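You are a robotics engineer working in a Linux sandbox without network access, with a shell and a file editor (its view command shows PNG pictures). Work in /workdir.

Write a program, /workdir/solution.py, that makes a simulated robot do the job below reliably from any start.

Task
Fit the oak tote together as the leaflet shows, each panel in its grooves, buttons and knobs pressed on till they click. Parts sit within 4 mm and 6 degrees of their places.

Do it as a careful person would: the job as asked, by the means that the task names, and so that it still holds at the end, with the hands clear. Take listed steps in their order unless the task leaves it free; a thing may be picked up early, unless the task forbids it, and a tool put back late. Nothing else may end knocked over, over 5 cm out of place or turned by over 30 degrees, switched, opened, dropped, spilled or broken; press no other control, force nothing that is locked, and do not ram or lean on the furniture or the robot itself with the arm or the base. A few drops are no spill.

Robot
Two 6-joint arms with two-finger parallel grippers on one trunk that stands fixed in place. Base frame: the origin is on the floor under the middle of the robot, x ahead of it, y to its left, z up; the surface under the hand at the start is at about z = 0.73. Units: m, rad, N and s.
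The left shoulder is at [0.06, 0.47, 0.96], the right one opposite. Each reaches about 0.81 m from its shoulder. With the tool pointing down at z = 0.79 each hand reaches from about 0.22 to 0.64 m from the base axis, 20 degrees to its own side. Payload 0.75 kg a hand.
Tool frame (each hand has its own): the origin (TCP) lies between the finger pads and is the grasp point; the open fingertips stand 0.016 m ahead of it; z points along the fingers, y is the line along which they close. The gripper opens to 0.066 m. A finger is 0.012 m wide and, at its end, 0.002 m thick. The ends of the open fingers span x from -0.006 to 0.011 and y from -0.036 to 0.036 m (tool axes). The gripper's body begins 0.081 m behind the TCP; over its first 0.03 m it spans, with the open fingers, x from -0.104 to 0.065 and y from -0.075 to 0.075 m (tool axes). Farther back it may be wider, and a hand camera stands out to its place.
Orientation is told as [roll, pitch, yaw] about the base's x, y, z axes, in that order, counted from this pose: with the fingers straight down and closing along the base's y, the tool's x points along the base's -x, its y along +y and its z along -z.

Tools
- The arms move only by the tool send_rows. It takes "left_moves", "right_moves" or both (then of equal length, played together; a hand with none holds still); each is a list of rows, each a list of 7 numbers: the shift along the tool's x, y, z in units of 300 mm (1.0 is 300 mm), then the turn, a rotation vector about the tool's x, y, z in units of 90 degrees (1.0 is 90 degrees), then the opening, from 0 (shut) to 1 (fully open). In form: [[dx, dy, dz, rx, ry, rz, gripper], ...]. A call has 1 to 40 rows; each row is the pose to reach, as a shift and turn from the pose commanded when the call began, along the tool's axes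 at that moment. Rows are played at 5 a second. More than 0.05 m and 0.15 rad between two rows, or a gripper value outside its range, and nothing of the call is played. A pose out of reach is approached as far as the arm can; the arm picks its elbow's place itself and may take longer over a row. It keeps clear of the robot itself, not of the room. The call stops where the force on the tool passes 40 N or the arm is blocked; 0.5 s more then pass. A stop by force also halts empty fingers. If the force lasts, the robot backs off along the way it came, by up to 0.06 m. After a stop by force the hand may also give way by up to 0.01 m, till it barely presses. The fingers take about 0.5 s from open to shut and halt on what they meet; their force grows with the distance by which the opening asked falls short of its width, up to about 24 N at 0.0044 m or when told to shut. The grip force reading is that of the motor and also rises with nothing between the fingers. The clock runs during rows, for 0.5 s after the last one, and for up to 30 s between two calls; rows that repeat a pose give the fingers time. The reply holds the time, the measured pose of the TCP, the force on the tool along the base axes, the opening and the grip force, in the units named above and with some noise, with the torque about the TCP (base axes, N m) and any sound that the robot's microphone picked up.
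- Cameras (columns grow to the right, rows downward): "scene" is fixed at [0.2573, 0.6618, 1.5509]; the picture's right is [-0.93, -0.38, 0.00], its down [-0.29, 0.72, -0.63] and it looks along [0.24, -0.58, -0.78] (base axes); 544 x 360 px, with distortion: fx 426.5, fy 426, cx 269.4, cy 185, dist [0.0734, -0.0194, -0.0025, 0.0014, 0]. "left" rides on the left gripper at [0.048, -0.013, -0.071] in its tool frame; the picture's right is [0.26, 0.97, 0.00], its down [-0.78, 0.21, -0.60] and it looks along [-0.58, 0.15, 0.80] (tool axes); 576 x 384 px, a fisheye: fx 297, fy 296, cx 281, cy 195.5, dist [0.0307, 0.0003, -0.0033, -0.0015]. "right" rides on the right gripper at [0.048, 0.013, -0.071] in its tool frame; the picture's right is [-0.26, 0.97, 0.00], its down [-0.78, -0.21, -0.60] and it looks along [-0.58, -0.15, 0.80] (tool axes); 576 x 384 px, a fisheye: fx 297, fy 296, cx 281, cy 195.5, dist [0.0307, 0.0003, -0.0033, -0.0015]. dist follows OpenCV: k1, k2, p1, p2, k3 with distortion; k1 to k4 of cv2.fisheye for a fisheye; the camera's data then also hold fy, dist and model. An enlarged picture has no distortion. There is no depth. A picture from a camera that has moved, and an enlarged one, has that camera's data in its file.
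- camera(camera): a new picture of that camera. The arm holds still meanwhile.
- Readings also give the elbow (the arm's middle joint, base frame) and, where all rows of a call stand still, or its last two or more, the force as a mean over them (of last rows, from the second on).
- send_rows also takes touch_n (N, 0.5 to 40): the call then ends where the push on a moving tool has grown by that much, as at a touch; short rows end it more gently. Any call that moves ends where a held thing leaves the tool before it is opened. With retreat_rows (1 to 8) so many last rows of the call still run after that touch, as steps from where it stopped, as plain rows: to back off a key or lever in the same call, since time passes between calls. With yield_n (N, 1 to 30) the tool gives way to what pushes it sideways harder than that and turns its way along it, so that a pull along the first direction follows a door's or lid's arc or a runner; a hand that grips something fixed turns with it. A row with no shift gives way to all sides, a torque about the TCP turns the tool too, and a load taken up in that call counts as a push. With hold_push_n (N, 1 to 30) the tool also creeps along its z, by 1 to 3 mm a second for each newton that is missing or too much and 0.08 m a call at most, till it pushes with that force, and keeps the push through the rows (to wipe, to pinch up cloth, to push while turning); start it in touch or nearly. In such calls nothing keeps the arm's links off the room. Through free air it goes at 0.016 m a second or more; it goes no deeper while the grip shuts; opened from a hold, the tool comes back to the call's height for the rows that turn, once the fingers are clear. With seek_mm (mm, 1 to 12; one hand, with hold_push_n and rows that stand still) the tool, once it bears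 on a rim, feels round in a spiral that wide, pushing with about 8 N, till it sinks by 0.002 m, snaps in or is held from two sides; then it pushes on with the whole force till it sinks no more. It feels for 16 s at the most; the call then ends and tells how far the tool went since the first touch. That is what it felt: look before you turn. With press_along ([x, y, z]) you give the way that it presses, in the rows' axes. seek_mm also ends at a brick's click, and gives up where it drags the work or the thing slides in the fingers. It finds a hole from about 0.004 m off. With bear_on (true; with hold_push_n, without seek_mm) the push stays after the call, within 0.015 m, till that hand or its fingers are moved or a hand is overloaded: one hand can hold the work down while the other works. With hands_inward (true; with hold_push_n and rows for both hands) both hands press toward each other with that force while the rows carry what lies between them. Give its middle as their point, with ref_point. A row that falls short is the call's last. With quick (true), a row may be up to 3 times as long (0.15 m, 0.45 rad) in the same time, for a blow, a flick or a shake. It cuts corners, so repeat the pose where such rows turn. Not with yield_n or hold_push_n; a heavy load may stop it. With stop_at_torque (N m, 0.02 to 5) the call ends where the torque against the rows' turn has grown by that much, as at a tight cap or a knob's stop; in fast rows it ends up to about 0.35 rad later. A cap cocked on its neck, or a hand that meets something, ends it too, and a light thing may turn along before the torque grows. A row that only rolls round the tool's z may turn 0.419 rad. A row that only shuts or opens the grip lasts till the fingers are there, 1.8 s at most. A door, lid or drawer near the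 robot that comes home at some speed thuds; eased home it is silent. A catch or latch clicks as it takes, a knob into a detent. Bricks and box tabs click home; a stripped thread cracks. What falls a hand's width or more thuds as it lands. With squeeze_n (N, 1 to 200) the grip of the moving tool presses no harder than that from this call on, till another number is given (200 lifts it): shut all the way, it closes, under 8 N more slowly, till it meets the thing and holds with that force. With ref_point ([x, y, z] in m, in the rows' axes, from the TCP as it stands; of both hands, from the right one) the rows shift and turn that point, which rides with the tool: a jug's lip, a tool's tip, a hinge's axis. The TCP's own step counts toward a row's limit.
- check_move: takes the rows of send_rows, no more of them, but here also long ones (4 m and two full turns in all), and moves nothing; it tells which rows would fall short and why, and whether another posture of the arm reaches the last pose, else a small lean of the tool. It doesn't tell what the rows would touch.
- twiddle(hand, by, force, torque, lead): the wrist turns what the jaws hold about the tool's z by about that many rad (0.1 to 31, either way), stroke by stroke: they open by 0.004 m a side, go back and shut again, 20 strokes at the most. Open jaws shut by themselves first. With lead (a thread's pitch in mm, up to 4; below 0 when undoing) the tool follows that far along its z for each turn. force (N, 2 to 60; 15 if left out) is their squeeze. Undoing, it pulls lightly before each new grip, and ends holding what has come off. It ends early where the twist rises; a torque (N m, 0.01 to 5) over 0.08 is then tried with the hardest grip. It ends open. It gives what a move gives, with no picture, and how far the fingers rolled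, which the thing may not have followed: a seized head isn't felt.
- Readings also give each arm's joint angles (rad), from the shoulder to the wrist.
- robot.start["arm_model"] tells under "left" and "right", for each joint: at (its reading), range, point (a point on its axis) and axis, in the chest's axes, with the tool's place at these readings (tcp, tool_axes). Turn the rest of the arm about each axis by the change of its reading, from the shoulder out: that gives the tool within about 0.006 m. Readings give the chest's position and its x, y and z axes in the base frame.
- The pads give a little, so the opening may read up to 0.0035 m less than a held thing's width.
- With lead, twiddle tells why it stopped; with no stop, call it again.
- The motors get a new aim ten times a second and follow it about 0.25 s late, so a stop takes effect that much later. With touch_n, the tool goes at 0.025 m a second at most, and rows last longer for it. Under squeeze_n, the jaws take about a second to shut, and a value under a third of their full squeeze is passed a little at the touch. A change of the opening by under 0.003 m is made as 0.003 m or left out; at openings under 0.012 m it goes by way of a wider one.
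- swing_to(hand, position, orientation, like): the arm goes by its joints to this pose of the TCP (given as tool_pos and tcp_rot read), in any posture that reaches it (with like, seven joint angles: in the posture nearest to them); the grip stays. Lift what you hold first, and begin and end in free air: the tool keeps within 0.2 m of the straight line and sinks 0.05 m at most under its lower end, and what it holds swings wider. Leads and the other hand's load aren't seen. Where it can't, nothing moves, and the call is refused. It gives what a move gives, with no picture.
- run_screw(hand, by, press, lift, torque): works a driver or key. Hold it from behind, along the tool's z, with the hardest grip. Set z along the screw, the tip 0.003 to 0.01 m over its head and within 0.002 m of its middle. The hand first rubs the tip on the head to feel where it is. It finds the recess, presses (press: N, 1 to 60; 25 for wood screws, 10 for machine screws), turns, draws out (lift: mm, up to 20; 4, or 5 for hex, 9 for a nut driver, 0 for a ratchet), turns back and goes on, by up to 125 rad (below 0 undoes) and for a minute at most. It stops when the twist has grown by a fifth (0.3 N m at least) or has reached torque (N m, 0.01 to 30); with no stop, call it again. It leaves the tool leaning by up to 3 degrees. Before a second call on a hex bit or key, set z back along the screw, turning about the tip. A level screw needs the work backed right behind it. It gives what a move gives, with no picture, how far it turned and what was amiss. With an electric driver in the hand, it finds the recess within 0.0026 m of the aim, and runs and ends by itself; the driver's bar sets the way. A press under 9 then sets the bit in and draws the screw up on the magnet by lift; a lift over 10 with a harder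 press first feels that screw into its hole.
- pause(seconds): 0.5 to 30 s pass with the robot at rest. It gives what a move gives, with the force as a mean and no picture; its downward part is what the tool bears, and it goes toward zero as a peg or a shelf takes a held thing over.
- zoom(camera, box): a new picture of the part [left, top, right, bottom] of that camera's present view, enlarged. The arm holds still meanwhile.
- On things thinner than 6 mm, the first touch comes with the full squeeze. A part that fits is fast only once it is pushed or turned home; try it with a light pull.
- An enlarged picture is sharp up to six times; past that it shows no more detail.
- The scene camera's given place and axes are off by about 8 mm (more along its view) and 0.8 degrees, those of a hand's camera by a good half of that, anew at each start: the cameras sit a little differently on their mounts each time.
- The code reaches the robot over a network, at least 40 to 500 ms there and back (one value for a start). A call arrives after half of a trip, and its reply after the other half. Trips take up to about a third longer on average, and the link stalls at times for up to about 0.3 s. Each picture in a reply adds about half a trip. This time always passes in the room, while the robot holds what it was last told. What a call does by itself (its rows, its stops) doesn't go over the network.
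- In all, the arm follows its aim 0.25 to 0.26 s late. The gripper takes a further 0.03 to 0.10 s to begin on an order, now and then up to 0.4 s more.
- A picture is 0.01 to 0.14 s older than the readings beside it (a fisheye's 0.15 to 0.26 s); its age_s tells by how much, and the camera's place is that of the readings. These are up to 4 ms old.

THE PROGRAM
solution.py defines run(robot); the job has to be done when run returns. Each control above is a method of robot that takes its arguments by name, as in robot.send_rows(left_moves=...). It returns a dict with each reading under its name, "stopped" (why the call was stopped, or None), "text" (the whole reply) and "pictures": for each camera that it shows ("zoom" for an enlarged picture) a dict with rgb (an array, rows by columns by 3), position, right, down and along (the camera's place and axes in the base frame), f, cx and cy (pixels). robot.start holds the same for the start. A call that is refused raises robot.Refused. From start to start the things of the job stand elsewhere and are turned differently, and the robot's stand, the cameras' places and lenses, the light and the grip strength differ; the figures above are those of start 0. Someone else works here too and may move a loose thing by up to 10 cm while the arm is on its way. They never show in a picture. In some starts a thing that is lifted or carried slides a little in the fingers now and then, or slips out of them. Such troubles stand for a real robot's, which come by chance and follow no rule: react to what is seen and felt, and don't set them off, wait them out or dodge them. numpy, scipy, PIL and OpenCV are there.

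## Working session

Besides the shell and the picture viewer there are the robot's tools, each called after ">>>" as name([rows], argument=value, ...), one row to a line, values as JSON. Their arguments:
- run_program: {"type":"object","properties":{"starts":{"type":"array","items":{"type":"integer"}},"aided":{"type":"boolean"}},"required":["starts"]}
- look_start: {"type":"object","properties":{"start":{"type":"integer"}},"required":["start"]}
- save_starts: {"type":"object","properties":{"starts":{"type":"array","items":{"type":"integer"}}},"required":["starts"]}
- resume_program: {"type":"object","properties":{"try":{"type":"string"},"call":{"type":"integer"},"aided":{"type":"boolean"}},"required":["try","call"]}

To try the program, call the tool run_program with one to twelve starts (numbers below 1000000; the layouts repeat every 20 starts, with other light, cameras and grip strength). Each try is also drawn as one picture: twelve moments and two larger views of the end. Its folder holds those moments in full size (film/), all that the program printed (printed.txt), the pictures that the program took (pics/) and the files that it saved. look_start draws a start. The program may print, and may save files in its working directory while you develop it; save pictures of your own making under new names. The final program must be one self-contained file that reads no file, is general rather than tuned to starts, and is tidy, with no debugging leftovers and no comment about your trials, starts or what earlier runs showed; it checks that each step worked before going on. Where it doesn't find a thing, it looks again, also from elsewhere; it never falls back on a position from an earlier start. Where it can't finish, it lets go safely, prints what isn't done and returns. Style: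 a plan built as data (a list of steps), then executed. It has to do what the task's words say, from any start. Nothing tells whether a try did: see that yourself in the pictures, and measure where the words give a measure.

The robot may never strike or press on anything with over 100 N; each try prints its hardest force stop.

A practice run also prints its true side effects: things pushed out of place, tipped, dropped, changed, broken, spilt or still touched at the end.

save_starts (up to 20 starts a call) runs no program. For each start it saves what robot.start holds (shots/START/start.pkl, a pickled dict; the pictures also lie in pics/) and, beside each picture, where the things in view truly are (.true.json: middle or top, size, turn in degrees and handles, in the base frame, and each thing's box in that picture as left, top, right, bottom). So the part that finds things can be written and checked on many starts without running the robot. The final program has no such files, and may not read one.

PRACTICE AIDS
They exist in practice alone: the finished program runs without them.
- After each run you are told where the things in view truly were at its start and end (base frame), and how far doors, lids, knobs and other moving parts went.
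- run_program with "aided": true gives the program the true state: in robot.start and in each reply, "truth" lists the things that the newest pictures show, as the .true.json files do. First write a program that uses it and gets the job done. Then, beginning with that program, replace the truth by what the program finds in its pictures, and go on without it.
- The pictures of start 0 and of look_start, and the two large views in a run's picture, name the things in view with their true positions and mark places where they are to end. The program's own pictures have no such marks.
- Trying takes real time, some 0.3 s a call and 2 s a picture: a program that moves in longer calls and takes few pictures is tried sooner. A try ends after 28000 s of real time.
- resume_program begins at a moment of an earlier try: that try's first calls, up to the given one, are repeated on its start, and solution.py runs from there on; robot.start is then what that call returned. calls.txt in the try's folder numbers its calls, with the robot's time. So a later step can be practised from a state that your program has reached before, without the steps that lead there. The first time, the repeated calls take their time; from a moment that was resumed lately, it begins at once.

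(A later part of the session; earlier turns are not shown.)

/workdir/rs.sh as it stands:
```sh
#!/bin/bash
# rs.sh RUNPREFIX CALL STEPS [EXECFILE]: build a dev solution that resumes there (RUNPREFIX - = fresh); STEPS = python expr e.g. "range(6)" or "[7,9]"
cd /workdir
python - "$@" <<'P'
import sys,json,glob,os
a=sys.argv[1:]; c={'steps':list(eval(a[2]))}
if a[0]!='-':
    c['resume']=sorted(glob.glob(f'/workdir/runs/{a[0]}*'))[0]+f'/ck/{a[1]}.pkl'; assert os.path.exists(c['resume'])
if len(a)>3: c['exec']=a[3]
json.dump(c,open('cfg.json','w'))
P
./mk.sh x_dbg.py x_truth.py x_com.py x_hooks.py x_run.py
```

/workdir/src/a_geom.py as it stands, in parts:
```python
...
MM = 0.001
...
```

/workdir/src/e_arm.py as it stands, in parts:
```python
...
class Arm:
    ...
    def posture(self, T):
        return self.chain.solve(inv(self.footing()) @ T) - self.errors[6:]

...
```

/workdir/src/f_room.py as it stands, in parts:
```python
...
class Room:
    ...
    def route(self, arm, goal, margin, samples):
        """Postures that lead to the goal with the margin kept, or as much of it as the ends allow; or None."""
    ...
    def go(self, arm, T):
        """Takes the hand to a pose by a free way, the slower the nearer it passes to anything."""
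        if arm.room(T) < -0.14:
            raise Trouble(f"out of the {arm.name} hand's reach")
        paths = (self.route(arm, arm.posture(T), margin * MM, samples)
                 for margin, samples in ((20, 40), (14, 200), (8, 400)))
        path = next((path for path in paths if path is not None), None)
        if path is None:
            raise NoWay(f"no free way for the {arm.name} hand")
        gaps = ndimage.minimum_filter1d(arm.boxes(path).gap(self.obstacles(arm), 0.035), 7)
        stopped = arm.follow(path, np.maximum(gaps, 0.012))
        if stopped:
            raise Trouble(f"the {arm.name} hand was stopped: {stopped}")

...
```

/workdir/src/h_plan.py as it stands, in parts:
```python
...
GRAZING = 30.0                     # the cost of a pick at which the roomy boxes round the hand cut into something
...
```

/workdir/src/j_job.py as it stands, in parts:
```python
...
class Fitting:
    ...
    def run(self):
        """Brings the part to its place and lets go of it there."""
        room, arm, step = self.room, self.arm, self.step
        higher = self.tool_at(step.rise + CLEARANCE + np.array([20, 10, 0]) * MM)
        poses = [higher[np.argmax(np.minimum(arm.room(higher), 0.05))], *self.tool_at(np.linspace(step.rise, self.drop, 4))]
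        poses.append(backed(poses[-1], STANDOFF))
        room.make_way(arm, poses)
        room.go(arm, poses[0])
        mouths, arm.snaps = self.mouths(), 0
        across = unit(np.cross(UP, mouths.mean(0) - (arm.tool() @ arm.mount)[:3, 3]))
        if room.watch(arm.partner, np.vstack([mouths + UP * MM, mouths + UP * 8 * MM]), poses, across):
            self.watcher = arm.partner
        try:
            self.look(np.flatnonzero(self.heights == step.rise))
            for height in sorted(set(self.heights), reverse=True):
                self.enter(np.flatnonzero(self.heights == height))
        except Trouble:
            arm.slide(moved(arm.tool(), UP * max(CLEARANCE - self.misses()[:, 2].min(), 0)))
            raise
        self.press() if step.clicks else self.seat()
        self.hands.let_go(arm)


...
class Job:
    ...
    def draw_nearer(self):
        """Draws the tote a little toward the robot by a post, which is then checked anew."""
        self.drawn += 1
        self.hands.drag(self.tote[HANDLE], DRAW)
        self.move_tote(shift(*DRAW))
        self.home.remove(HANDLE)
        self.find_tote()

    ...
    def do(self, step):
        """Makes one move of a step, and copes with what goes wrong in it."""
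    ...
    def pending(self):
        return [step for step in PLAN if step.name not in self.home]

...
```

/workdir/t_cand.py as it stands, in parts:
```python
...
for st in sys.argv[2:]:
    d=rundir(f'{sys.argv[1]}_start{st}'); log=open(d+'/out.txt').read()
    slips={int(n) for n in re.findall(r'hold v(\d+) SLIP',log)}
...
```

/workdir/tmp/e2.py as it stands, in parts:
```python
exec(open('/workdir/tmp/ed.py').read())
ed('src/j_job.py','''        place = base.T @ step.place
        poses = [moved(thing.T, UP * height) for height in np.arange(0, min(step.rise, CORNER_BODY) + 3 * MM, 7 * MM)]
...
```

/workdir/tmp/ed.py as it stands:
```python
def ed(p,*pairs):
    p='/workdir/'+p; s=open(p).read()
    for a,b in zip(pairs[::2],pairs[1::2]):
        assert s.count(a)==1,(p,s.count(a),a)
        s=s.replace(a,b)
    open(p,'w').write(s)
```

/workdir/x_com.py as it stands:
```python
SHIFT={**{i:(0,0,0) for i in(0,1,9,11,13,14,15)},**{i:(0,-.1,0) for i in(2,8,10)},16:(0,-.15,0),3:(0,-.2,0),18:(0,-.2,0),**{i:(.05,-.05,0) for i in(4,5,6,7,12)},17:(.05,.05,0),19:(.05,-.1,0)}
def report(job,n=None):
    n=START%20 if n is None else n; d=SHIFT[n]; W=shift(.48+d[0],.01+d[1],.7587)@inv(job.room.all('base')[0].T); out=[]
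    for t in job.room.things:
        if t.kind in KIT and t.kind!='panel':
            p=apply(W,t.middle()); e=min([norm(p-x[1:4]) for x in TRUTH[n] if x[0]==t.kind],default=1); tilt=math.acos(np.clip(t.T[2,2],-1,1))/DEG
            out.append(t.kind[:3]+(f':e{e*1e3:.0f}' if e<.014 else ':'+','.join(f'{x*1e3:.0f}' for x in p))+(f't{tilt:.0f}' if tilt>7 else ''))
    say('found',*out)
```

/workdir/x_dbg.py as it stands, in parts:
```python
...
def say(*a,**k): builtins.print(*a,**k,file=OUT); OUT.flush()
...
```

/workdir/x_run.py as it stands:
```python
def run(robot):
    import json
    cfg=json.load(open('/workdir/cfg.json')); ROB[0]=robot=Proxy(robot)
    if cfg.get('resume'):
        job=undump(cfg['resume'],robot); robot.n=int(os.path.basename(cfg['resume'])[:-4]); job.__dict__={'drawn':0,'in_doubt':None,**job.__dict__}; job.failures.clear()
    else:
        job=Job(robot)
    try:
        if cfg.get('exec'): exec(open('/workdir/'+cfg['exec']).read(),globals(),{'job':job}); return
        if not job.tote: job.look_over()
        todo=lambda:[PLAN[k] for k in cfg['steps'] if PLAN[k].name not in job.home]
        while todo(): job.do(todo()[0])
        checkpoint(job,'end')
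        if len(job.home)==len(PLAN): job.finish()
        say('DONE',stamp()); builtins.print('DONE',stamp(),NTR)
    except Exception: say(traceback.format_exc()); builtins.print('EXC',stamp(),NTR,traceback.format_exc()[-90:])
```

View /workdir/tmp/a.png

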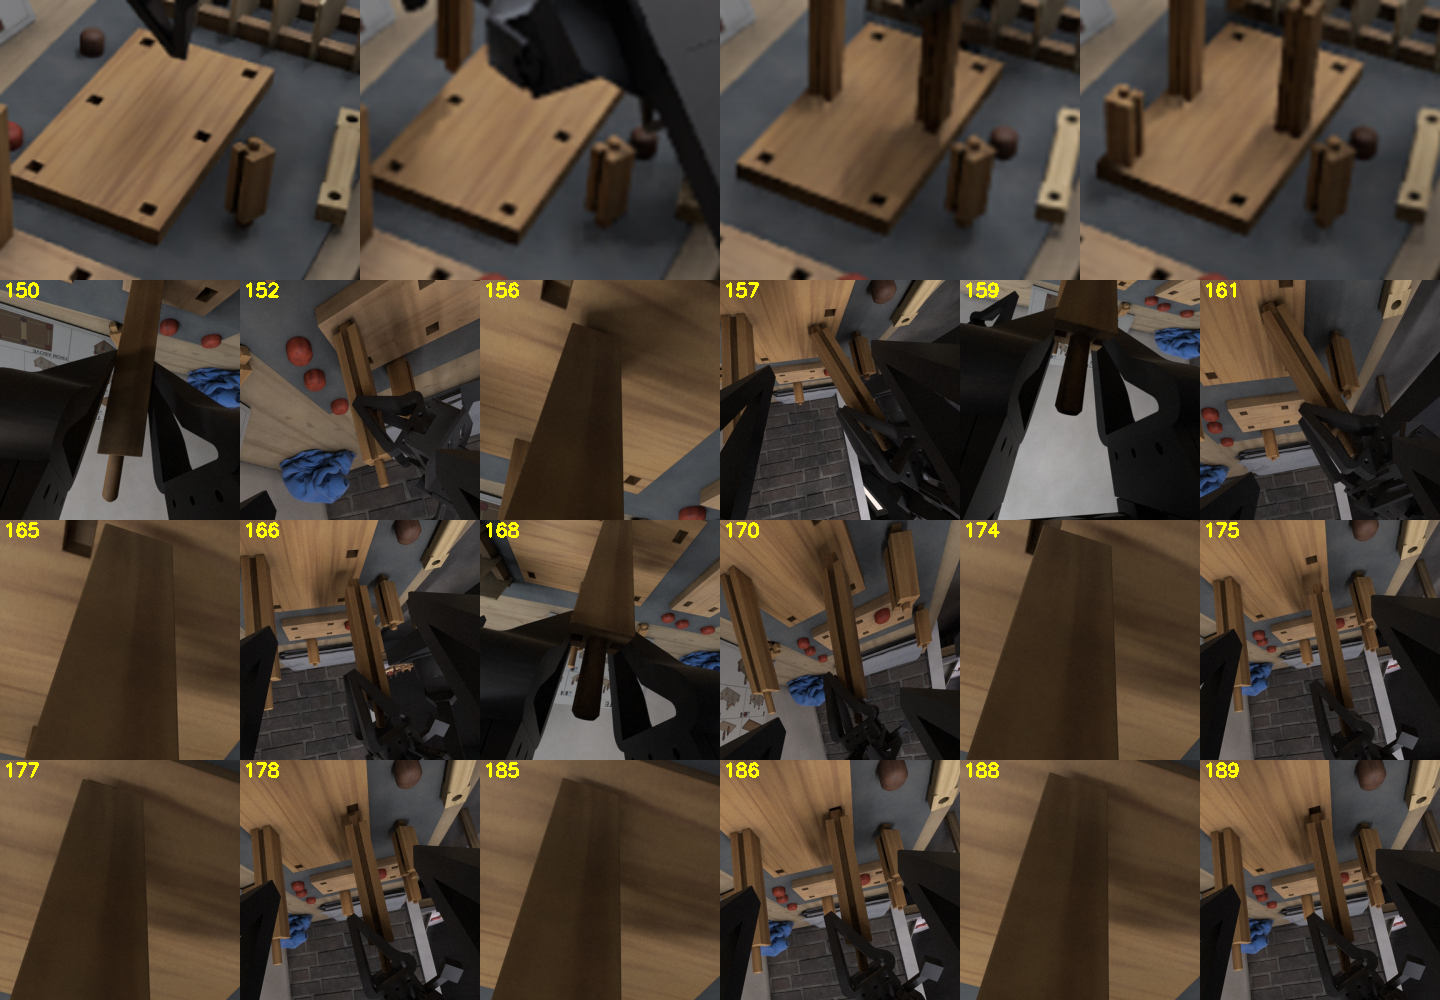

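```bash
cd /workdir; export OMP_NUM_THREADS=1 OPENBLAS_NUM_THREADS=1; python - <<'EOF'
exec(open('/workdir/tmp/ed.py').read())
ed('src/j_job.py','''np.array([20, 10, 0]) * MM)''','''np.array([32, 20, 10, 0]) * MM)''')
ed('src/f_room.py','''        paths = (self.route(arm, arm.posture(T), margin * MM, samples)
                 for margin, samples in ((20, 40), (14, 200), (8, 400)))
''','''        tries = [(34, 20)] * bool(arm.held) + [(20, 40), (14, 200), (8, 400)]   # a held part may slide down
        paths = (self.route(arm, arm.posture(T), margin * MM, samples) for margin, samples in tries)
''')
EOF
cat t_dry.py | head -60; time python t_dry.py 12 7 2>&1 | tail -30 | cut -c1-200
```

```text
# dry run of the plan with an ideal robot: t_dry.py [-v] N...
from off import *
import time, load
V='-v' in sys.argv; LOG=[]
def note(*a): LOG.append(' '.join(map(str,a)))
def follow(s,path,pace=0,learn=0):
    s.q=s.want=np.atleast_2d(path)[-1]
    if s.held: s.held.T=s.tool()@s.hold
Arm.follow=follow
def grip(s,o,rows=0): s.opening=o; s.gap=o if o else s.pinch
Hands.read_grooves=lambda *a:None
Arm.grip=grip
Arm.picture=lambda s,*a,**k:None
Hands.inspect=lambda s,arm,**k:True; Fitting.look=lambda *a:None
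Hands.check_hold=lambda s,arm:None
class F: score=1; motion=np.eye(4)
Hands.locate=lambda *a,**k:F
def sight(s,arm,thing):
    for d,sw,t in((.3,0,20),(.19,-40,28),(.19,40,28)):
        b=math.atan2(*(thing.middle()-arm.chain.shoulder)[1::-1]); T=s.room.viewpoint(arm,thing.middle(),d,b+sw*arm.side*DEG,t*DEG)
        if T is None: note('NOVIEW'); continue
        s.room.set_opening(arm,FULL_GAP); s.room.make_way(arm,[T]); s.room.go(arm,T)
    thing.checked=True
Hands.sight=sight
@hook(Hands,'take')
def _(old,s,arm,thing,G,d,c=PLAIN): arm.pinch=HANDLING[thing.kind].width(G); return old(s,arm,thing,G,d,c)
def enter(s,which): s.arm.slide(s.tool_at(s.heights[which[0]]+9*MM)); s.arm.slide(s.tool_at(s.heights[which[0]]-5*MM))
Fitting.enter=enter; Fitting.press=Fitting.seat
def sure(s,step): s.tote[step.name].T=s.tote['base'].T@step.place; s.home.add(step.name)
Job.make_sure=sure
def short(G): z=G[:3,2]; p=apply(G,PINCH)*1e3; return f'({p[0]:.0f},{p[2]:.0f})t{math.degrees(math.acos(-z[2])):.0f}'
@hook(Hands,'pick')
def _(old,s,arm,thing,G,c):
    r=arm.room(c.tool(thing.T@G)); note(('FETCH '+thing.kind+' ' if job.fetched else '')+arm.name[0].upper()+short(G)+(f' skew{np.round(rotvec(c.skew)[[0,2]]/DEG)}' if c.skew[1,1]<1 else '')+('^' if c.higher else '')+('|' if c.slack<.009 else '')+(' LOWERED gap' if c.lowered else '')+(f' room{r:.2f}' if r<.05 else '')); return old(s,arm,thing,G,c)
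@hook(Hands,'hand_over')
def _(old,s,arm,G,p): note('PASS'+short(G)); return old(s,arm,G,p)
@hook(Hands,'set_down')
def _(old,s,arm,p,r): note(f'REST{np.round(r[:3,3]*1e3).astype(int)}'+('lying' if r[2,2]<.5 else '')+('lean' if turn_between(p,r)>.1 else '')); return old(s,arm,p,r)
@hook(Fitting,'run')
def _(old,s):
    r=min(s.arm.room(s.tool_at(h)) for h in (s.drop,s.step.rise+.012)); g=s.arm.boxes(s.arm.posture(s.tool_at(s.drop)),HANDLING[s.step.kind].opening(inv(s.arm.hold)),False).gap(s.room.obstacles())
    old(s); note('>'+(f' drop{s.drop*1e3:.0f}' if s.drop else '')+(f' room{r:.2f}' if r<.1 else '')+(f' gap{g*1e3:.1f}' if g<.003 else '')+('' if s.watcher else ' NOWATCH')); return True
Job.find_tote=lambda s:note('!! DRAWN')
load.print=lambda *a:note('!!',*a)
for n in map(int,[a for a in sys.argv[1:] if a!='-v']):
    job,base=undump(f'tmp/found{n}.pkl'); job.home=set(); job.drawn=0; job.fetched=job.astray=job.in_doubt=None; job.moves,job.failures,job.presses=Counter(),Counter(),Counter(); job.room.fringe=FRINGE.at(job.room.mat.T); t=time.time(); out=[]
    for th in job.room.things: th.checked=th.placed=th.clicked=False; th.judged=None; th.signs=np.zeros(4)
    for a in job.room.arms: a.snaps=0; a.partner=job.room.arms[a.side>0]
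    for k,step in enumerate(PLAN):
        LOG.clear()
        try:
            while step.name not in job.home: job.do(step)
        except Trouble as e: dump((job,step),f'tmp/fail{n}.pkl'); out.append(f'{k}: '+' '.join(LOG[:3])+' FAIL'); break
        line=' '.join(LOG)
        if V or any(w in line for w in('!!','drop','room','REST','NO','gap','skew')) or line.count('PASS')>1: out.append(f'{k}: {line}')
    print(n,f'{time.time()-t:.0f}s',' | '.join(out),flush=True)
12 88s 0: FETCH corner post R(0,55)t55 skew[-12.   0.] REST[341 -68 755] L(0,65)t78 PASS(0,122)t45 > | 4: L(0,55)t102 PASS(0,14)t140 PASS(0,35)t25 > | 6: R(28,0)t65 PASS(-14,16)t55 > drop34 room0.10 |
7 57s 5: L(0,35)t45 REST[350  96 756] R(0,35)t25 > | 6: R(14,16)t15 PASS(-28,16)t55 > drop34 room0.09 | 7: R(0,16)t45 > drop24 | 13: L(0,12)t0^ REST[350  96 739] R(0,12)t30^ > | 15: L(0,12)t30^ REST[3
real	2m26.365s
user	2m23.742s
sys	0m2.460s
```

```bash
cd /workdir; grep -n "def gap" -A3 src/b_kin.py
./rs.sh - 0 "range(19)"
```

```text
91:    def gap(self, fixed, most=0.03):
92-        """Least distance (up to `most`) to the fixed boxes, for each placing of these boxes."""
93-        flat = Boxes(self.T.reshape((-1,) + self.T.shape[-3:]), self.half)
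94-        if len(flat.T) > 500:
12:04:56
```

>>> run_program(starts=[152,172,144,147,150,154,156,157,159,143])

```text
start 152: the program ran to its end; ended at 2117 s after 1057 calls; force stops 0; side effects: none; picture: runs/043_start152/film.png
truly, at the start (base frame, m): corner post middle [0.415, 0.393, 0.748], turned 11.0 degrees; corner post middle [0.452, 0.329, 0.752], turned 142.0 degrees; corner post middle [0.636, -0.028, 0.787], turned 1.0 degrees; corner post middle [0.638, 0.178, 0.787], turned 128.0 degrees; tall post middle [0.57, 0.175, 0.835], turned -90.0 degrees; tall post middle [0.57, 0.241, 0.835], turned -90.0 degrees; ply panel middle [0.385, -0.28, 0.778], turned -90.0 degrees; ply panel middle [0.431, -0.28, 0.778], turned -90.0 degrees; ply panel middle [0.477, -0.28, 0.778], turned -90.0 degrees; ply panel middle [0.523, -0.28, 0.778], turned -90.0 degrees; ply panel middle [0.569, -0.28, 0.778], turned -90.0 degrees; ply panel middle [0.615, -0.28, 0.778], turned -90.0 degrees; carrying bar middle [0.415, 0.066, 0.749], turned -82.0 degrees; red button middle [0.677, 0.238, 0.748], turned -3.0 degrees; red button middle [0.317, 0.063, 0.744], turned 27.0 degrees; red button middle [0.484, 0.28, 0.748], turned -4.0 degrees
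truly, at the end (base frame, m): corner post middle [0.472, 0.076, 0.791], turned -90.0 degrees; corner post middle [0.472, -0.156, 0.791], turned 0.0 degrees; corner post middle [0.588, -0.156, 0.791], turned 91.0 degrees; corner post middle [0.588, 0.076, 0.791], turned -180.0 degrees; tall post middle [0.588, -0.04, 0.835], turned 91.0 degrees; tall post middle [0.472, -0.04, 0.835], turned -89.0 degrees; ply panel middle [0.588, -0.099, 0.794], turned 90.0 degrees; ply panel middle [0.471, 0.019, 0.794], turned -90.0 degrees; ply panel middle [0.472, -0.099, 0.794], turned 90.0 degrees; ply panel middle [0.588, 0.018, 0.794], turned -90.0 degrees; ply panel middle [0.529, 0.076, 0.794], turned 0.0 degrees; ply panel middle [0.53, -0.157, 0.794], turned -180.0 degrees; carrying bar middle [0.53, -0.04, 0.909], turned 180.0 degrees; red button middle [0.472, -0.156, 0.84], turned 42.0 degrees; red button middle [0.588, -0.156, 0.84], turned -101.0 degrees; red button middle [0.472, 0.076, 0.84], turned 130.0 degrees
DONE [1057 t2117 cpu368 m404] [0]

start 172: the program ran to its end; ended at 2169 s after 1084 calls; force stops 0; side effects: none; picture: runs/043_start172/film.png
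truly, at the start (base frame, m): corner post middle [0.414, 0.394, 0.748], turned 11.0 degrees; corner post middle [0.452, 0.329, 0.752], turned 142.0 degrees; corner post middle [0.636, -0.028, 0.787], turned 1.0 degrees; corner post middle [0.638, 0.178, 0.787], turned 129.0 degrees; tall post middle [0.57, 0.175, 0.835], turned -90.0 degrees; tall post middle [0.57, 0.241, 0.835], turned -90.0 degrees; ply panel middle [0.385, -0.28, 0.778], turned -90.0 degrees; ply panel middle [0.431, -0.28, 0.778], turned -90.0 degrees; ply panel middle [0.477, -0.28, 0.778], turned -90.0 degrees; ply panel middle [0.523, -0.28, 0.778], turned -90.0 degrees; ply panel middle [0.569, -0.28, 0.778], turned -90.0 degrees; ply panel middle [0.615, -0.28, 0.778], turned -90.0 degrees; carrying bar middle [0.415, 0.066, 0.749], turned -82.0 degrees; red button middle [0.677, 0.238, 0.748], turned -3.0 degrees; red button middle [0.317, 0.063, 0.744], turned 27.0 degrees; red button middle [0.484, 0.28, 0.748], turned -4.0 degrees
truly, at the end (base frame, m): corner post middle [0.472, 0.076, 0.791], turned -89.0 degrees; corner post middle [0.472, -0.156, 0.791], turned 0.0 degrees; corner post middle [0.588, 0.076, 0.791], turned -179.0 degrees; tall post middle [0.588, -0.04, 0.835], turned 90.0 degrees; tall post middle [0.472, -0.04, 0.835], turned -90.0 degrees; ply panel middle [0.472, -0.099, 0.794], turned 90.0 degrees; ply panel middle [0.472, 0.019, 0.794], turned -90.0 degrees; ply panel middle [0.588, 0.018, 0.794], turned -90.0 degrees; ply panel middle [0.588, -0.098, 0.794], turned -90.0 degrees; ply panel middle [0.529, 0.077, 0.794], turned 0.0 degrees; carrying bar middle [0.529, -0.04, 0.909], turned 180.0 degrees; red button middle [0.472, -0.156, 0.84], turned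 166.0 degrees; red button middle [0.588, 0.076, 0.84], turned 174.0 degrees; red button middle [0.472, 0.076, 0.84], turned -48.0 degrees; red button middle [0.588, -0.156, 0.84], turned 47.0 degrees; walnut knob middle [0.588, -0.04, 0.932], turned 177.0 degrees
DONE [1084 t2169 cpu398 m374] [1]

start 144: the program ran to its end; ended at 2102 s after 983 calls; force stops 0; side effects: none; picture: runs/043_start144/film.png
truly, at the start (base frame, m): corner post middle [0.317, 0.307, 0.778], turned 13.0 degrees; corner post middle [0.501, 0.375, 0.778], turned -146.0 degrees; corner post middle [0.361, 0.107, 0.787], turned -21.0 degrees; corner post middle [0.32, 0.185, 0.778], turned -156.0 degrees; tall post middle [0.57, 0.175, 0.835], turned -90.0 degrees; tall post middle [0.57, 0.241, 0.835], turned -90.0 degrees; ply panel middle [0.385, -0.28, 0.778], turned -90.0 degrees; ply panel middle [0.431, -0.28, 0.778], turned -90.0 degrees; ply panel middle [0.477, -0.28, 0.778], turned -90.0 degrees; ply panel middle [0.523, -0.28, 0.778], turned -90.0 degrees; ply panel middle [0.569, -0.28, 0.778], turned -90.0 degrees; ply panel middle [0.615, -0.28, 0.778], turned -90.0 degrees; carrying bar middle [0.363, -0.087, 0.749], turned -72.0 degrees; red button middle [0.638, 0.379, 0.739], turned 179.0 degrees; red button middle [0.64, 0.148, 0.748], turned 150.0 degrees; red button middle [0.664, 0.228, 0.748], turned -21.0 degrees
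truly, at the end (base frame, m): corner post middle [0.472, -0.156, 0.791], turned -1.0 degrees; corner post middle [0.588, 0.076, 0.791], turned 179.0 degrees; corner post middle [0.588, -0.156, 0.791], turned 90.0 degrees; corner post middle [0.472, 0.076, 0.791], turned -89.0 degrees; tall post middle [0.588, -0.04, 0.835], turned 90.0 degrees; tall post middle [0.472, -0.04, 0.835], turned -91.0 degrees; ply panel middle [0.587, 0.018, 0.794], turned -90.0 degrees; ply panel middle [0.588, -0.098, 0.794], turned -90.0 degrees; ply panel middle [0.472, 0.019, 0.794], turned -90.0 degrees; ply panel middle [0.472, -0.099, 0.794], turned -90.0 degrees; ply panel middle [0.529, 0.077, 0.794], turned 0.0 degrees; ply panel middle [0.53, -0.156, 0.794], turned -180.0 degrees; carrying bar middle [0.529, -0.04, 0.909], turned 0.0 degrees; red button middle [0.472, -0.156, 0.84], turned -92.0 degrees; red button middle [0.588, -0.156, 0.84], turned 152.0 degrees; red button middle [0.472, 0.076, 0.84], turned -24.0 degrees
DONE [983 t2102 cpu286 m373] [0]

start 147: the program ran to its end; ended at 1937 s after 1022 calls; force stops 0; side effects: none; picture: runs/043_start147/film.png
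truly, at the start (base frame, m): corner post middle [0.532, 0.294, 0.787], turned -128.0 degrees; corner post middle [0.422, 0.287, 0.787], turned 95.0 degrees; corner post middle [0.743, 0.262, 0.743], turned 96.0 degrees; corner post middle [0.389, 0.122, 0.787], turned -98.0 degrees; tall post middle [0.57, 0.175, 0.835], turned -90.0 degrees; tall post middle [0.57, 0.241, 0.835], turned -90.0 degrees; ply panel middle [0.385, -0.28, 0.778], turned -90.0 degrees; ply panel middle [0.431, -0.28, 0.778], turned -90.0 degrees; ply panel middle [0.477, -0.28, 0.778], turned -90.0 degrees; ply panel middle [0.523, -0.28, 0.778], turned -90.0 degrees; ply panel middle [0.569, -0.28, 0.778], turned -90.0 degrees; ply panel middle [0.615, -0.28, 0.778], turned -90.0 degrees; carrying bar middle [0.37, -0.026, 0.749], turned 63.0 degrees; red button middle [0.441, 0.127, 0.748], turned 103.0 degrees; red button middle [0.4, 0.38, 0.739], turned 64.0 degrees; red button middle [0.625, 0.153, 0.748], turned 157.0 degrees
truly, at the end (base frame, m): corner post middle [0.472, -0.156, 0.791], turned 0.0 degrees; corner post middle [0.588, 0.076, 0.791], turned 180.0 degrees; corner post middle [0.588, -0.156, 0.791], turned 90.0 degrees; corner post middle [0.472, 0.076, 0.791], turned -90.0 degrees; tall post middle [0.587, -0.04, 0.835], turned 90.0 degrees; tall post middle [0.472, -0.04, 0.835], turned -91.0 degrees; ply panel middle [0.587, 0.018, 0.794], turned -90.0 degrees; ply panel middle [0.529, 0.076, 0.794], turned 0.0 degrees; ply panel middle [0.472, 0.018, 0.794], turned -90.0 degrees; ply panel middle [0.472, -0.099, 0.794], turned 90.0 degrees; ply panel middle [0.587, -0.098, 0.794], turned -90.0 degrees; ply panel middle [0.529, -0.156, 0.794], turned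 -180.0 degrees; carrying bar middle [0.529, -0.04, 0.909], turned 0.0 degrees; red button middle [0.588, -0.156, 0.84], turned -105.0 degrees; red button middle [0.472, 0.076, 0.84], turned -59.0 degrees; red button middle [0.588, 0.076, 0.84], turned 142.0 degrees
DONE [1022 t1936 cpu305 m382] [0]

start 150: the program ran to its end; ended at 2054 s after 1014 calls; force stops 0; side effects: none; picture: runs/043_start150/film.png
truly, at the start (base frame, m): corner post middle [0.295, 0.052, 0.787], turned 51.0 degrees; corner post middle [0.606, 0.035, 0.787], turned 112.0 degrees; corner post middle [0.702, 0.26, 0.743], turned -49.0 degrees; corner post middle [0.327, 0.296, 0.787], turned -22.0 degrees; tall post middle [0.52, 0.125, 0.835], turned -90.0 degrees; tall post middle [0.52, 0.191, 0.835], turned -90.0 degrees; ply panel middle [0.335, -0.33, 0.778], turned -90.0 degrees; ply panel middle [0.381, -0.33, 0.778], turned -90.0 degrees; ply panel middle [0.427, -0.33, 0.778], turned -90.0 degrees; ply panel middle [0.473, -0.33, 0.778], turned -90.0 degrees; ply panel middle [0.519, -0.33, 0.778], turned -90.0 degrees; ply panel middle [0.565, -0.33, 0.778], turned -90.0 degrees; carrying bar middle [0.318, -0.101, 0.749], turned 118.0 degrees; red button middle [0.581, 0.251, 0.748], turned -165.0 degrees; red button middle [0.434, 0.296, 0.748], turned -132.0 degrees; red button middle [0.27, 0.219, 0.744], turned 134.0 degrees
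truly, at the end (base frame, m): corner post middle [0.538, 0.026, 0.791], turned 180.0 degrees; corner post middle [0.421, 0.026, 0.791], turned -89.0 degrees; corner post middle [0.422, -0.206, 0.791], turned 0.0 degrees; corner post middle [0.538, -0.206, 0.791], turned 90.0 degrees; tall post middle [0.421, -0.09, 0.835], turned -90.0 degrees; tall post middle [0.537, -0.09, 0.835], turned -91.0 degrees; ply panel middle [0.421, -0.149, 0.794], turned 90.0 degrees; ply panel middle [0.422, -0.032, 0.794], turned 90.0 degrees; ply panel middle [0.538, -0.032, 0.794], turned -90.0 degrees; ply panel middle [0.479, 0.026, 0.794], turned 180.0 degrees; ply panel middle [0.479, -0.207, 0.794], turned 0.0 degrees; ply panel middle [0.538, -0.148, 0.794], turned 90.0 degrees; carrying bar middle [0.479, -0.09, 0.909], turned -180.0 degrees; red button middle [0.422, -0.206, 0.84], turned 88.0 degrees; red button middle [0.538, -0.206, 0.84], turned 127.0 degrees; red button middle [0.538, 0.026, 0.84], turned -76.0 degrees
DONE [1014 t2053 cpu317 m370] [0]

start 154: the program ran to its end; ended at 2500 s after 1025 calls; force stops 0; side effects: none; picture: runs/043_start154/film.png
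truly, at the start (base frame, m): corner post middle [0.485, 0.332, 0.787], turned 103.0 degrees; corner post middle [0.683, 0.207, 0.747], turned -73.0 degrees; corner post middle [0.306, 0.312, 0.787], turned 78.0 degrees; corner post middle [0.349, 0.082, 0.787], turned -26.0 degrees; tall post middle [0.52, 0.225, 0.835], turned -90.0 degrees; tall post middle [0.52, 0.291, 0.835], turned -90.0 degrees; ply panel middle [0.335, -0.23, 0.778], turned -90.0 degrees; ply panel middle [0.381, -0.23, 0.778], turned -90.0 degrees; ply panel middle [0.427, -0.23, 0.778], turned -90.0 degrees; ply panel middle [0.473, -0.23, 0.778], turned -90.0 degrees; ply panel middle [0.519, -0.23, 0.778], turned -90.0 degrees; ply panel middle [0.565, -0.23, 0.778], turned -90.0 degrees; carrying bar middle [0.297, -0.028, 0.749], turned -79.0 degrees; red button middle [0.606, 0.386, 0.748], turned -141.0 degrees; red button middle [0.592, 0.089, 0.748], turned 173.0 degrees; red button middle [0.588, 0.235, 0.748], turned -65.0 degrees
truly, at the end (base frame, m): corner post middle [0.538, -0.106, 0.791], turned 90.0 degrees; corner post middle [0.422, -0.106, 0.791], turned 0.0 degrees; corner post middle [0.538, 0.126, 0.791], turned 178.0 degrees; corner post middle [0.422, 0.126, 0.791], turned -90.0 degrees; tall post middle [0.421, 0.01, 0.835], turned -90.0 degrees; tall post middle [0.537, 0.01, 0.835], turned -90.0 degrees; ply panel middle [0.538, -0.048, 0.794], turned -90.0 degrees; ply panel middle [0.537, 0.069, 0.794], turned -90.0 degrees; ply panel middle [0.479, 0.127, 0.794], turned 0.0 degrees; ply panel middle [0.48, -0.106, 0.794], turned -1.0 degrees; ply panel middle [0.421, -0.048, 0.794], turned -90.0 degrees; carrying bar middle [0.479, 0.01, 0.909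], turned 0.0 degrees; red button middle [0.538, 0.126, 0.84], turned 161.0 degrees; red button middle [0.538, -0.106, 0.84], turned 149.0 degrees; red button middle [0.422, -0.106, 0.84], turned -127.0 degrees; red button middle [0.422, 0.126, 0.84], turned -113.0 degrees
DONE [1025 t2500 cpu357 m392] [1]

start 156: the program ran to its end; ended at 1724 s after 940 calls; force stops 0; side effects: none; picture: runs/043_start156/film.png
truly, at the start (base frame, m): corner post middle [0.551, 0.249, 0.787], turned 60.0 degrees; corner post middle [0.453, 0.234, 0.752], turned -179.0 degrees; corner post middle [0.288, 0.181, 0.787], turned 74.0 degrees; corner post middle [0.446, 0.009, 0.767], turned 90.0 degrees; tall post middle [0.52, 0.075, 0.835], turned -90.0 degrees; tall post middle [0.52, 0.141, 0.835], turned -90.0 degrees; ply panel middle [0.335, -0.38, 0.778], turned -90.0 degrees; ply panel middle [0.381, -0.38, 0.778], turned -90.0 degrees; ply panel middle [0.427, -0.38, 0.778], turned -90.0 degrees; ply panel middle [0.473, -0.38, 0.778], turned -90.0 degrees; ply panel middle [0.519, -0.38, 0.778], turned -90.0 degrees; ply panel middle [0.565, -0.38, 0.778], turned -90.0 degrees; carrying bar middle [0.358, -0.14, 0.749], turned -92.0 degrees; red button middle [0.649, 0.082, 0.745], turned 75.0 degrees; red button middle [0.603, 0.027, 0.748], turned -180.0 degrees; red button middle [0.593, 0.138, 0.748], turned -150.0 degrees
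truly, at the end (base frame, m): corner post middle [0.422, -0.024, 0.791], turned -90.0 degrees; corner post middle [0.422, -0.256, 0.791], turned 0.0 degrees; corner post middle [0.538, -0.256, 0.791], turned 90.0 degrees; corner post middle [0.538, -0.024, 0.791], turned 180.0 degrees; tall post middle [0.538, -0.14, 0.835], turned -90.0 degrees; tall post middle [0.422, -0.14, 0.835], turned -90.0 degrees; ply panel middle [0.538, -0.082, 0.794], turned 90.0 degrees; ply panel middle [0.422, -0.082, 0.794], turned -90.0 degrees; ply panel middle [0.537, -0.198, 0.794], turned 90.0 degrees; ply panel middle [0.422, -0.199, 0.794], turned -90.0 degrees; ply panel middle [0.479, -0.257, 0.794], turned 0.0 degrees; ply panel middle [0.48, -0.024, 0.794], turned 180.0 degrees; carrying bar middle [0.479, -0.141, 0.909], turned -180.0 degrees; red button middle [0.422, -0.256, 0.84], turned -15.0 degrees; red button middle [0.422, -0.024, 0.84], turned -149.0 degrees; red button middle [0.538, -0.256, 0.84], turned -48.0 degrees
DONE [940 t1724 cpu283 m396] [0]

start 157: the program ran to its end; ended at 2370 s after 1125 calls; force stops 0; side effects: none; picture: runs/043_start157/film.png
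truly, at the start (base frame, m): corner post middle [0.638, 0.24, 0.787], turned 94.0 degrees; corner post middle [0.319, 0.345, 0.778], turned 113.0 degrees; corner post middle [0.663, 0.043, 0.787], turned -29.0 degrees; corner post middle [0.704, 0.304, 0.778], turned 30.0 degrees; tall post middle [0.57, 0.275, 0.835], turned -90.0 degrees; tall post middle [0.57, 0.341, 0.835], turned -90.0 degrees; ply panel middle [0.385, -0.18, 0.778], turned -90.0 degrees; ply panel middle [0.431, -0.18, 0.778], turned -90.0 degrees; ply panel middle [0.477, -0.18, 0.778], turned -90.0 degrees; ply panel middle [0.523, -0.18, 0.778], turned -90.0 degrees; ply panel middle [0.569, -0.18, 0.778], turned -90.0 degrees; ply panel middle [0.615, -0.18, 0.778], turned -90.0 degrees; carrying bar middle [0.39, -0.022, 0.749], turned 65.0 degrees; red button middle [0.531, 0.427, 0.748], turned -36.0 degrees; red button middle [0.402, 0.193, 0.748], turned -116.0 degrees; red button middle [0.321, 0.461, 0.744], turned 157.0 degrees
truly, at the end (base frame, m): corner post middle [0.471, 0.176, 0.791], turned -89.0 degrees; corner post middle [0.588, -0.056, 0.791], turned 91.0 degrees; corner post middle [0.588, 0.176, 0.791], turned 180.0 degrees; corner post middle [0.472, -0.056, 0.791], turned 0.0 degrees; tall post middle [0.472, 0.06, 0.835], turned -90.0 degrees; tall post middle [0.588, 0.06, 0.835], turned -92.0 degrees; ply panel middle [0.588, 0.118, 0.794], turned -90.0 degrees; ply panel middle [0.471, 0.118, 0.794], turned -90.0 degrees; ply panel middle [0.471, 0.002, 0.794], turned -90.0 degrees; ply panel middle [0.587, 0.002, 0.794], turned -90.0 degrees; ply panel middle [0.529, 0.176, 0.794], turned 0.0 degrees; ply panel middle [0.529, -0.056, 0.794], turned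 180.0 degrees; carrying bar middle [0.529, 0.06, 0.909], turned -180.0 degrees; red button middle [0.471, 0.176, 0.84], turned -122.0 degrees; red button middle [0.472, -0.056, 0.84], turned -83.0 degrees; red button middle [0.588, 0.176, 0.84], turned -24.0 degrees
DONE [1125 t2369 cpu342 m382] [3]

start 159: the program ran to its end; ended at 2348 s after 1003 calls; force stops 0; side effects: none; picture: runs/043_start159/film.png
truly, at the start (base frame, m): corner post middle [0.633, 0.285, 0.787], turned -86.0 degrees; corner post middle [0.331, -0.032, 0.787], turned -175.0 degrees; corner post middle [0.657, 0.138, 0.787], turned 110.0 degrees; corner post middle [0.618, 0.084, 0.787], turned -143.0 degrees; tall post middle [0.57, 0.125, 0.835], turned -90.0 degrees; tall post middle [0.57, 0.191, 0.835], turned -90.0 degrees; ply panel middle [0.385, -0.33, 0.778], turned -90.0 degrees; ply panel middle [0.431, -0.33, 0.778], turned -90.0 degrees; ply panel middle [0.477, -0.33, 0.778], turned -90.0 degrees; ply panel middle [0.523, -0.33, 0.778], turned -90.0 degrees; ply panel middle [0.569, -0.33, 0.778], turned -90.0 degrees; ply panel middle [0.615, -0.33, 0.778], turned -90.0 degrees; carrying bar middle [0.321, 0.132, 0.747], turned 100.0 degrees; red button middle [0.481, 0.321, 0.744], turned 108.0 degrees; red button middle [0.663, 0.209, 0.748], turned 14.0 degrees; red button middle [0.416, 0.269, 0.748], turned 97.0 degrees
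truly, at the end (base frame, m): corner post middle [0.588, -0.206, 0.791], turned 92.0 degrees; corner post middle [0.588, 0.026, 0.791], turned -180.0 degrees; corner post middle [0.472, -0.207, 0.791], turned 0.0 degrees; corner post middle [0.472, 0.026, 0.791], turned -89.0 degrees; tall post middle [0.588, -0.09, 0.835], turned 90.0 degrees; tall post middle [0.472, -0.091, 0.835], turned -90.0 degrees; ply panel middle [0.472, -0.033, 0.794], turned -90.0 degrees; ply panel middle [0.529, -0.207, 0.794], turned 0.0 degrees; ply panel middle [0.471, -0.149, 0.794], turned 90.0 degrees; ply panel middle [0.529, 0.026, 0.794], turned 180.0 degrees; ply panel middle [0.588, -0.032, 0.794], turned 90.0 degrees; ply panel middle [0.588, -0.149, 0.794], turned -90.0 degrees; carrying bar middle [0.529, -0.091, 0.909], turned 0.0 degrees; red button middle [0.588, 0.026, 0.84], turned -29.0 degrees; red button middle [0.472, -0.207, 0.84], turned -152.0 degrees; red button middle [0.472, 0.026, 0.84], turned 22.0 degrees
DONE [1003 t2348 cpu275 m361] [1]

start 143: the program ran to its end; ended at 2099 s after 970 calls; force stops 0; side effects: none; picture: runs/043_start143/film.png
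truly, at the start (base frame, m): corner post middle [0.366, -0.27, 0.787], turned -29.0 degrees; corner post middle [0.347, -0.05, 0.752], turned -16.0 degrees; corner post middle [0.606, -0.094, 0.787], turned -8.0 degrees; corner post middle [0.545, 0.186, 0.787], turned -72.0 degrees; tall post middle [0.52, 0.025, 0.835], turned -90.0 degrees; tall post middle [0.52, 0.091, 0.835], turned -90.0 degrees; ply panel middle [0.335, -0.43, 0.778], turned -90.0 degrees; ply panel middle [0.381, -0.43, 0.778], turned -90.0 degrees; ply panel middle [0.427, -0.43, 0.778], turned -90.0 degrees; ply panel middle [0.473, -0.43, 0.778], turned -90.0 degrees; ply panel middle [0.519, -0.43, 0.778], turned -90.0 degrees; ply panel middle [0.565, -0.43, 0.778], turned -90.0 degrees; carrying bar middle [0.255, -0.076, 0.743], turned -89.0 degrees; red button middle [0.285, 0.14, 0.748], turned -174.0 degrees; red button middle [0.605, 0.072, 0.748], turned 90.0 degrees; red button middle [0.463, 0.218, 0.745], turned 152.0 degrees
truly, at the end (base frame, m): corner post middle [0.535, -0.075, 0.791], turned -180.0 degrees; corner post middle [0.421, -0.307, 0.791], turned 1.0 degrees; corner post middle [0.537, -0.307, 0.791], turned 90.0 degrees; corner post middle [0.419, -0.075, 0.791], turned -90.0 degrees; tall post middle [0.536, -0.19, 0.835], turned -89.0 degrees; tall post middle [0.42, -0.191, 0.835], turned -91.0 degrees; ply panel middle [0.478, -0.307, 0.794], turned 0.0 degrees; ply panel middle [0.477, -0.075, 0.794], turned 180.0 degrees; ply panel middle [0.537, -0.249, 0.794], turned 90.0 degrees; ply panel middle [0.42, -0.25, 0.794], turned 90.0 degrees; ply panel middle [0.42, -0.133, 0.794], turned 90.0 degrees; ply panel middle [0.536, -0.133, 0.794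], turned -90.0 degrees; carrying bar middle [0.477, -0.191, 0.909], turned 1.0 degrees; red button middle [0.535, -0.075, 0.84], turned 171.0 degrees; red button middle [0.421, -0.307, 0.84], turned -121.0 degrees; red button middle [0.537, -0.307, 0.84], turned -30.0 degrees
DONE [970 t2099 cpu299 m397] [1]
```

```bash
cd /workdir; grep -E "PRINT|searched|DRAG|ABANDON" runs/043_start*/out.txt | cut -c6-170 | sed 's#/out.txt##'; grep -c "snap" runs/043_start*/out.txt | cut -d: -f2 | tr '\n' ' '; grep -h "pick right knob \[ [67]" runs/043_start1[57]2/out.txt
```

```text
043_start143:PRINT [843 t1887 cpu285 m397] far knob: the knob has slipped in the fingers
043_start154:PRINT [431 t1169 cpu219 m392] far right panel: the panel has slipped in the fingers
043_start157:PRINT [101 t290 cpu82 m382] far tall post: the left hand did not get hold of the corner post
043_start157:PRINT [930 t1996 cpu299 m382] far knob: the knob is not where it was seen
043_start157:[939 t2015 cpu301 m382] searched {'knob': 1} found [('knob', array([ 547., -239.,  750.]), 1)]
043_start157:PRINT [1067 t2277 cpu334 m382] near knob: the knob has slipped in the fingers
043_start159:PRINT [943 t2236 cpu267 m361] near knob: the knob has slipped in the fingers
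043_start172:PRINT [230 t548 cpu147 m374] far right post: the corner post has slipped in the fingers
6 6 6 6 6 6 6 6 6 6 [973 t1959 cpu356 m404] pick right knob [ 696. -185.  745.] p[ 0.  0. 11.] az0 t138  ^ LOWERED room 0.02
[988 t2006 cpu384 m374] pick right knob [ 697. -184.  745.] p[ 0.  0. 11.] az0 t138   LOWERED room 0.00
```

```bash
cd /workdir; grep -n "STEP 6" -A2 runs/043_start144/out.txt | head -3 | cut -c1-120; cat > x_e4.py <<'EOF'
job.draw_nearer()
say('tote', job.tote['base'].T[:3,3]*1000)
while len(job.home)<8: job.do(job.pending()[0])
job.draw_nearer()
say('tote', job.tote['base'].T[:3,3]*1000)
while len(job.home)<10: job.do(job.pending()[0])
say('DONE')
EOF
N=$(grep "STEP 6" runs/043_start144/out.txt | head -1 | sed -E 's/.*\[([0-9]+) .*/\1/'); echo $N; ./rs.sh 043_start144 $N "range(19)" x_e4.py
```

```text
148:STEP 6 far left panel [340 t815 cpu145 m373]
149-[340 t815 cpu145 m373] CHECKPOINT far left panel
150-[340 t815 cpu147 m373] pick right panel [ 382. -285.  779.] p[ 0.  0. 16.] az180 t15   room 0.40
340
12:45:30
```

>>> resume_program(try="043_start144", call=340)

```text
start 144: the program ran to its end; ended at 1388 s after 264 calls; force stops 0; side effects: none; picture: runs/044_start144/film.png
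truly, at the start (base frame, m): corner post middle [0.317, 0.307, 0.778], turned 13.0 degrees; corner post middle [0.501, 0.375, 0.778], turned -146.0 degrees; corner post middle [0.361, 0.107, 0.787], turned -21.0 degrees; corner post middle [0.32, 0.185, 0.778], turned -156.0 degrees; tall post middle [0.57, 0.175, 0.835], turned -90.0 degrees; tall post middle [0.57, 0.241, 0.835], turned -90.0 degrees; ply panel middle [0.385, -0.28, 0.778], turned -90.0 degrees; ply panel middle [0.431, -0.28, 0.778], turned -90.0 degrees; ply panel middle [0.477, -0.28, 0.778], turned -90.0 degrees; ply panel middle [0.523, -0.28, 0.778], turned -90.0 degrees; ply panel middle [0.569, -0.28, 0.778], turned -90.0 degrees; ply panel middle [0.615, -0.28, 0.778], turned -90.0 degrees; carrying bar middle [0.363, -0.087, 0.749], turned -72.0 degrees; red button middle [0.638, 0.379, 0.739], turned 179.0 degrees; red button middle [0.64, 0.148, 0.748], turned 150.0 degrees; red button middle [0.664, 0.228, 0.748], turned -21.0 degrees
truly, at the end (base frame, m): corner post middle [0.461, -0.163, 0.791], turned 1.0 degrees; corner post middle [0.574, 0.071, 0.791], turned -179.0 degrees; corner post middle [0.577, -0.161, 0.791], turned 91.0 degrees; corner post middle [0.458, 0.07, 0.791], turned -89.0 degrees; tall post middle [0.575, -0.045, 0.835], turned 91.0 degrees; tall post middle [0.459, -0.047, 0.835], turned -90.0 degrees; ply panel middle [0.575, 0.013, 0.794], turned 90.0 degrees; ply panel middle [0.46, -0.106, 0.794], turned 91.0 degrees; ply panel middle [0.459, 0.012, 0.794], turned -90.0 degrees; ply panel middle [0.576, -0.103, 0.794], turned -89.0 degrees; ply panel middle [0.569, -0.28, 0.778], turned -90.0 degrees; ply panel middle [0.615, -0.28, 0.778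], turned -90.0 degrees; carrying bar middle [0.363, -0.087, 0.749], turned -72.0 degrees; red button middle [0.638, 0.379, 0.739], turned 179.0 degrees; red button middle [0.64, 0.148, 0.748], turned 150.0 degrees; red button middle [0.664, 0.228, 0.748], turned -21.0 degrees
```

```bash
cd /workdir; grep -vE "CHECKPOINT|look v|edged|plunged|hold v|seated" runs/044_start144/out.txt | cut -c1-150 | grep -E -A4 "DRAG|tote|PRINT" | head -50
```

```text
[340 t0 cpu1 m97] DRAG
  see v1 [-0.2 -0.7  0.7 -0.1 -0.4 -0.3] 0.65/27
  shut [ 0.4 -0.4  0.2 -0.   0.  -0. ] F[-6.2, -9.2, 2.7] gap 46.3
  let go at [462.2 -48.8 760.7] [ 0.2 -0.8] F[12.6, 12.8, -6.1] gap 25.2
[362 t870 cpu4 m148] found tote [14.5 -4.1  0.   0.   0.   0.3]
tote [524.2 -49.  759.1]
STEP 1 near tall post [362 t870 cpu4 m148]
[366 t885 cpu4 m148] measure [-0.3  0.3 -0.2 -0.2  0.1  0.1] 0.53/57 v[2, 3] 
STEP 6 far left panel [366 t885 cpu4 m148]
[366 t885 cpu8 m148] pick right panel [ 382. -285.  779.] p[-14.   0.  16.] az-0 t15   room 0.70
--
[467 t1099 cpu38 m148] DRAG
  see v37 [ 0.2  0.2  0.5 -0.1 -0.3 -0.2] 0.64/26
  shut [ 0.7  0.2  1.1 -0.1  0.1  0.4] F[-5.1, -6.8, 3.6] gap 44.6
  let go at [455.4 -52.5 760.2] [ 0.3 -1.1] F[11.4, 13.2, -6.3] gap 25.2
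[489 t1156 cpu40 m153] found tote [13.3 -3.8  0.   0.   0.   0.4]
tote [517.1 -52.1 759.1]
STEP 1 near tall post [489 t1156 cpu40 m153]
[493 t1171 cpu41 m153] measure [-0.2  0.6  0.2  0.  -0.  -0.8] 0.55/63 v[38, 39] 
STEP 8 near left panel [493 t1171 cpu41 m153]
[493 t1171 cpu44 m153] pick right panel [ 474. -286.  779.] p[28.  0.  0.] az180 t65   room 0.38
```

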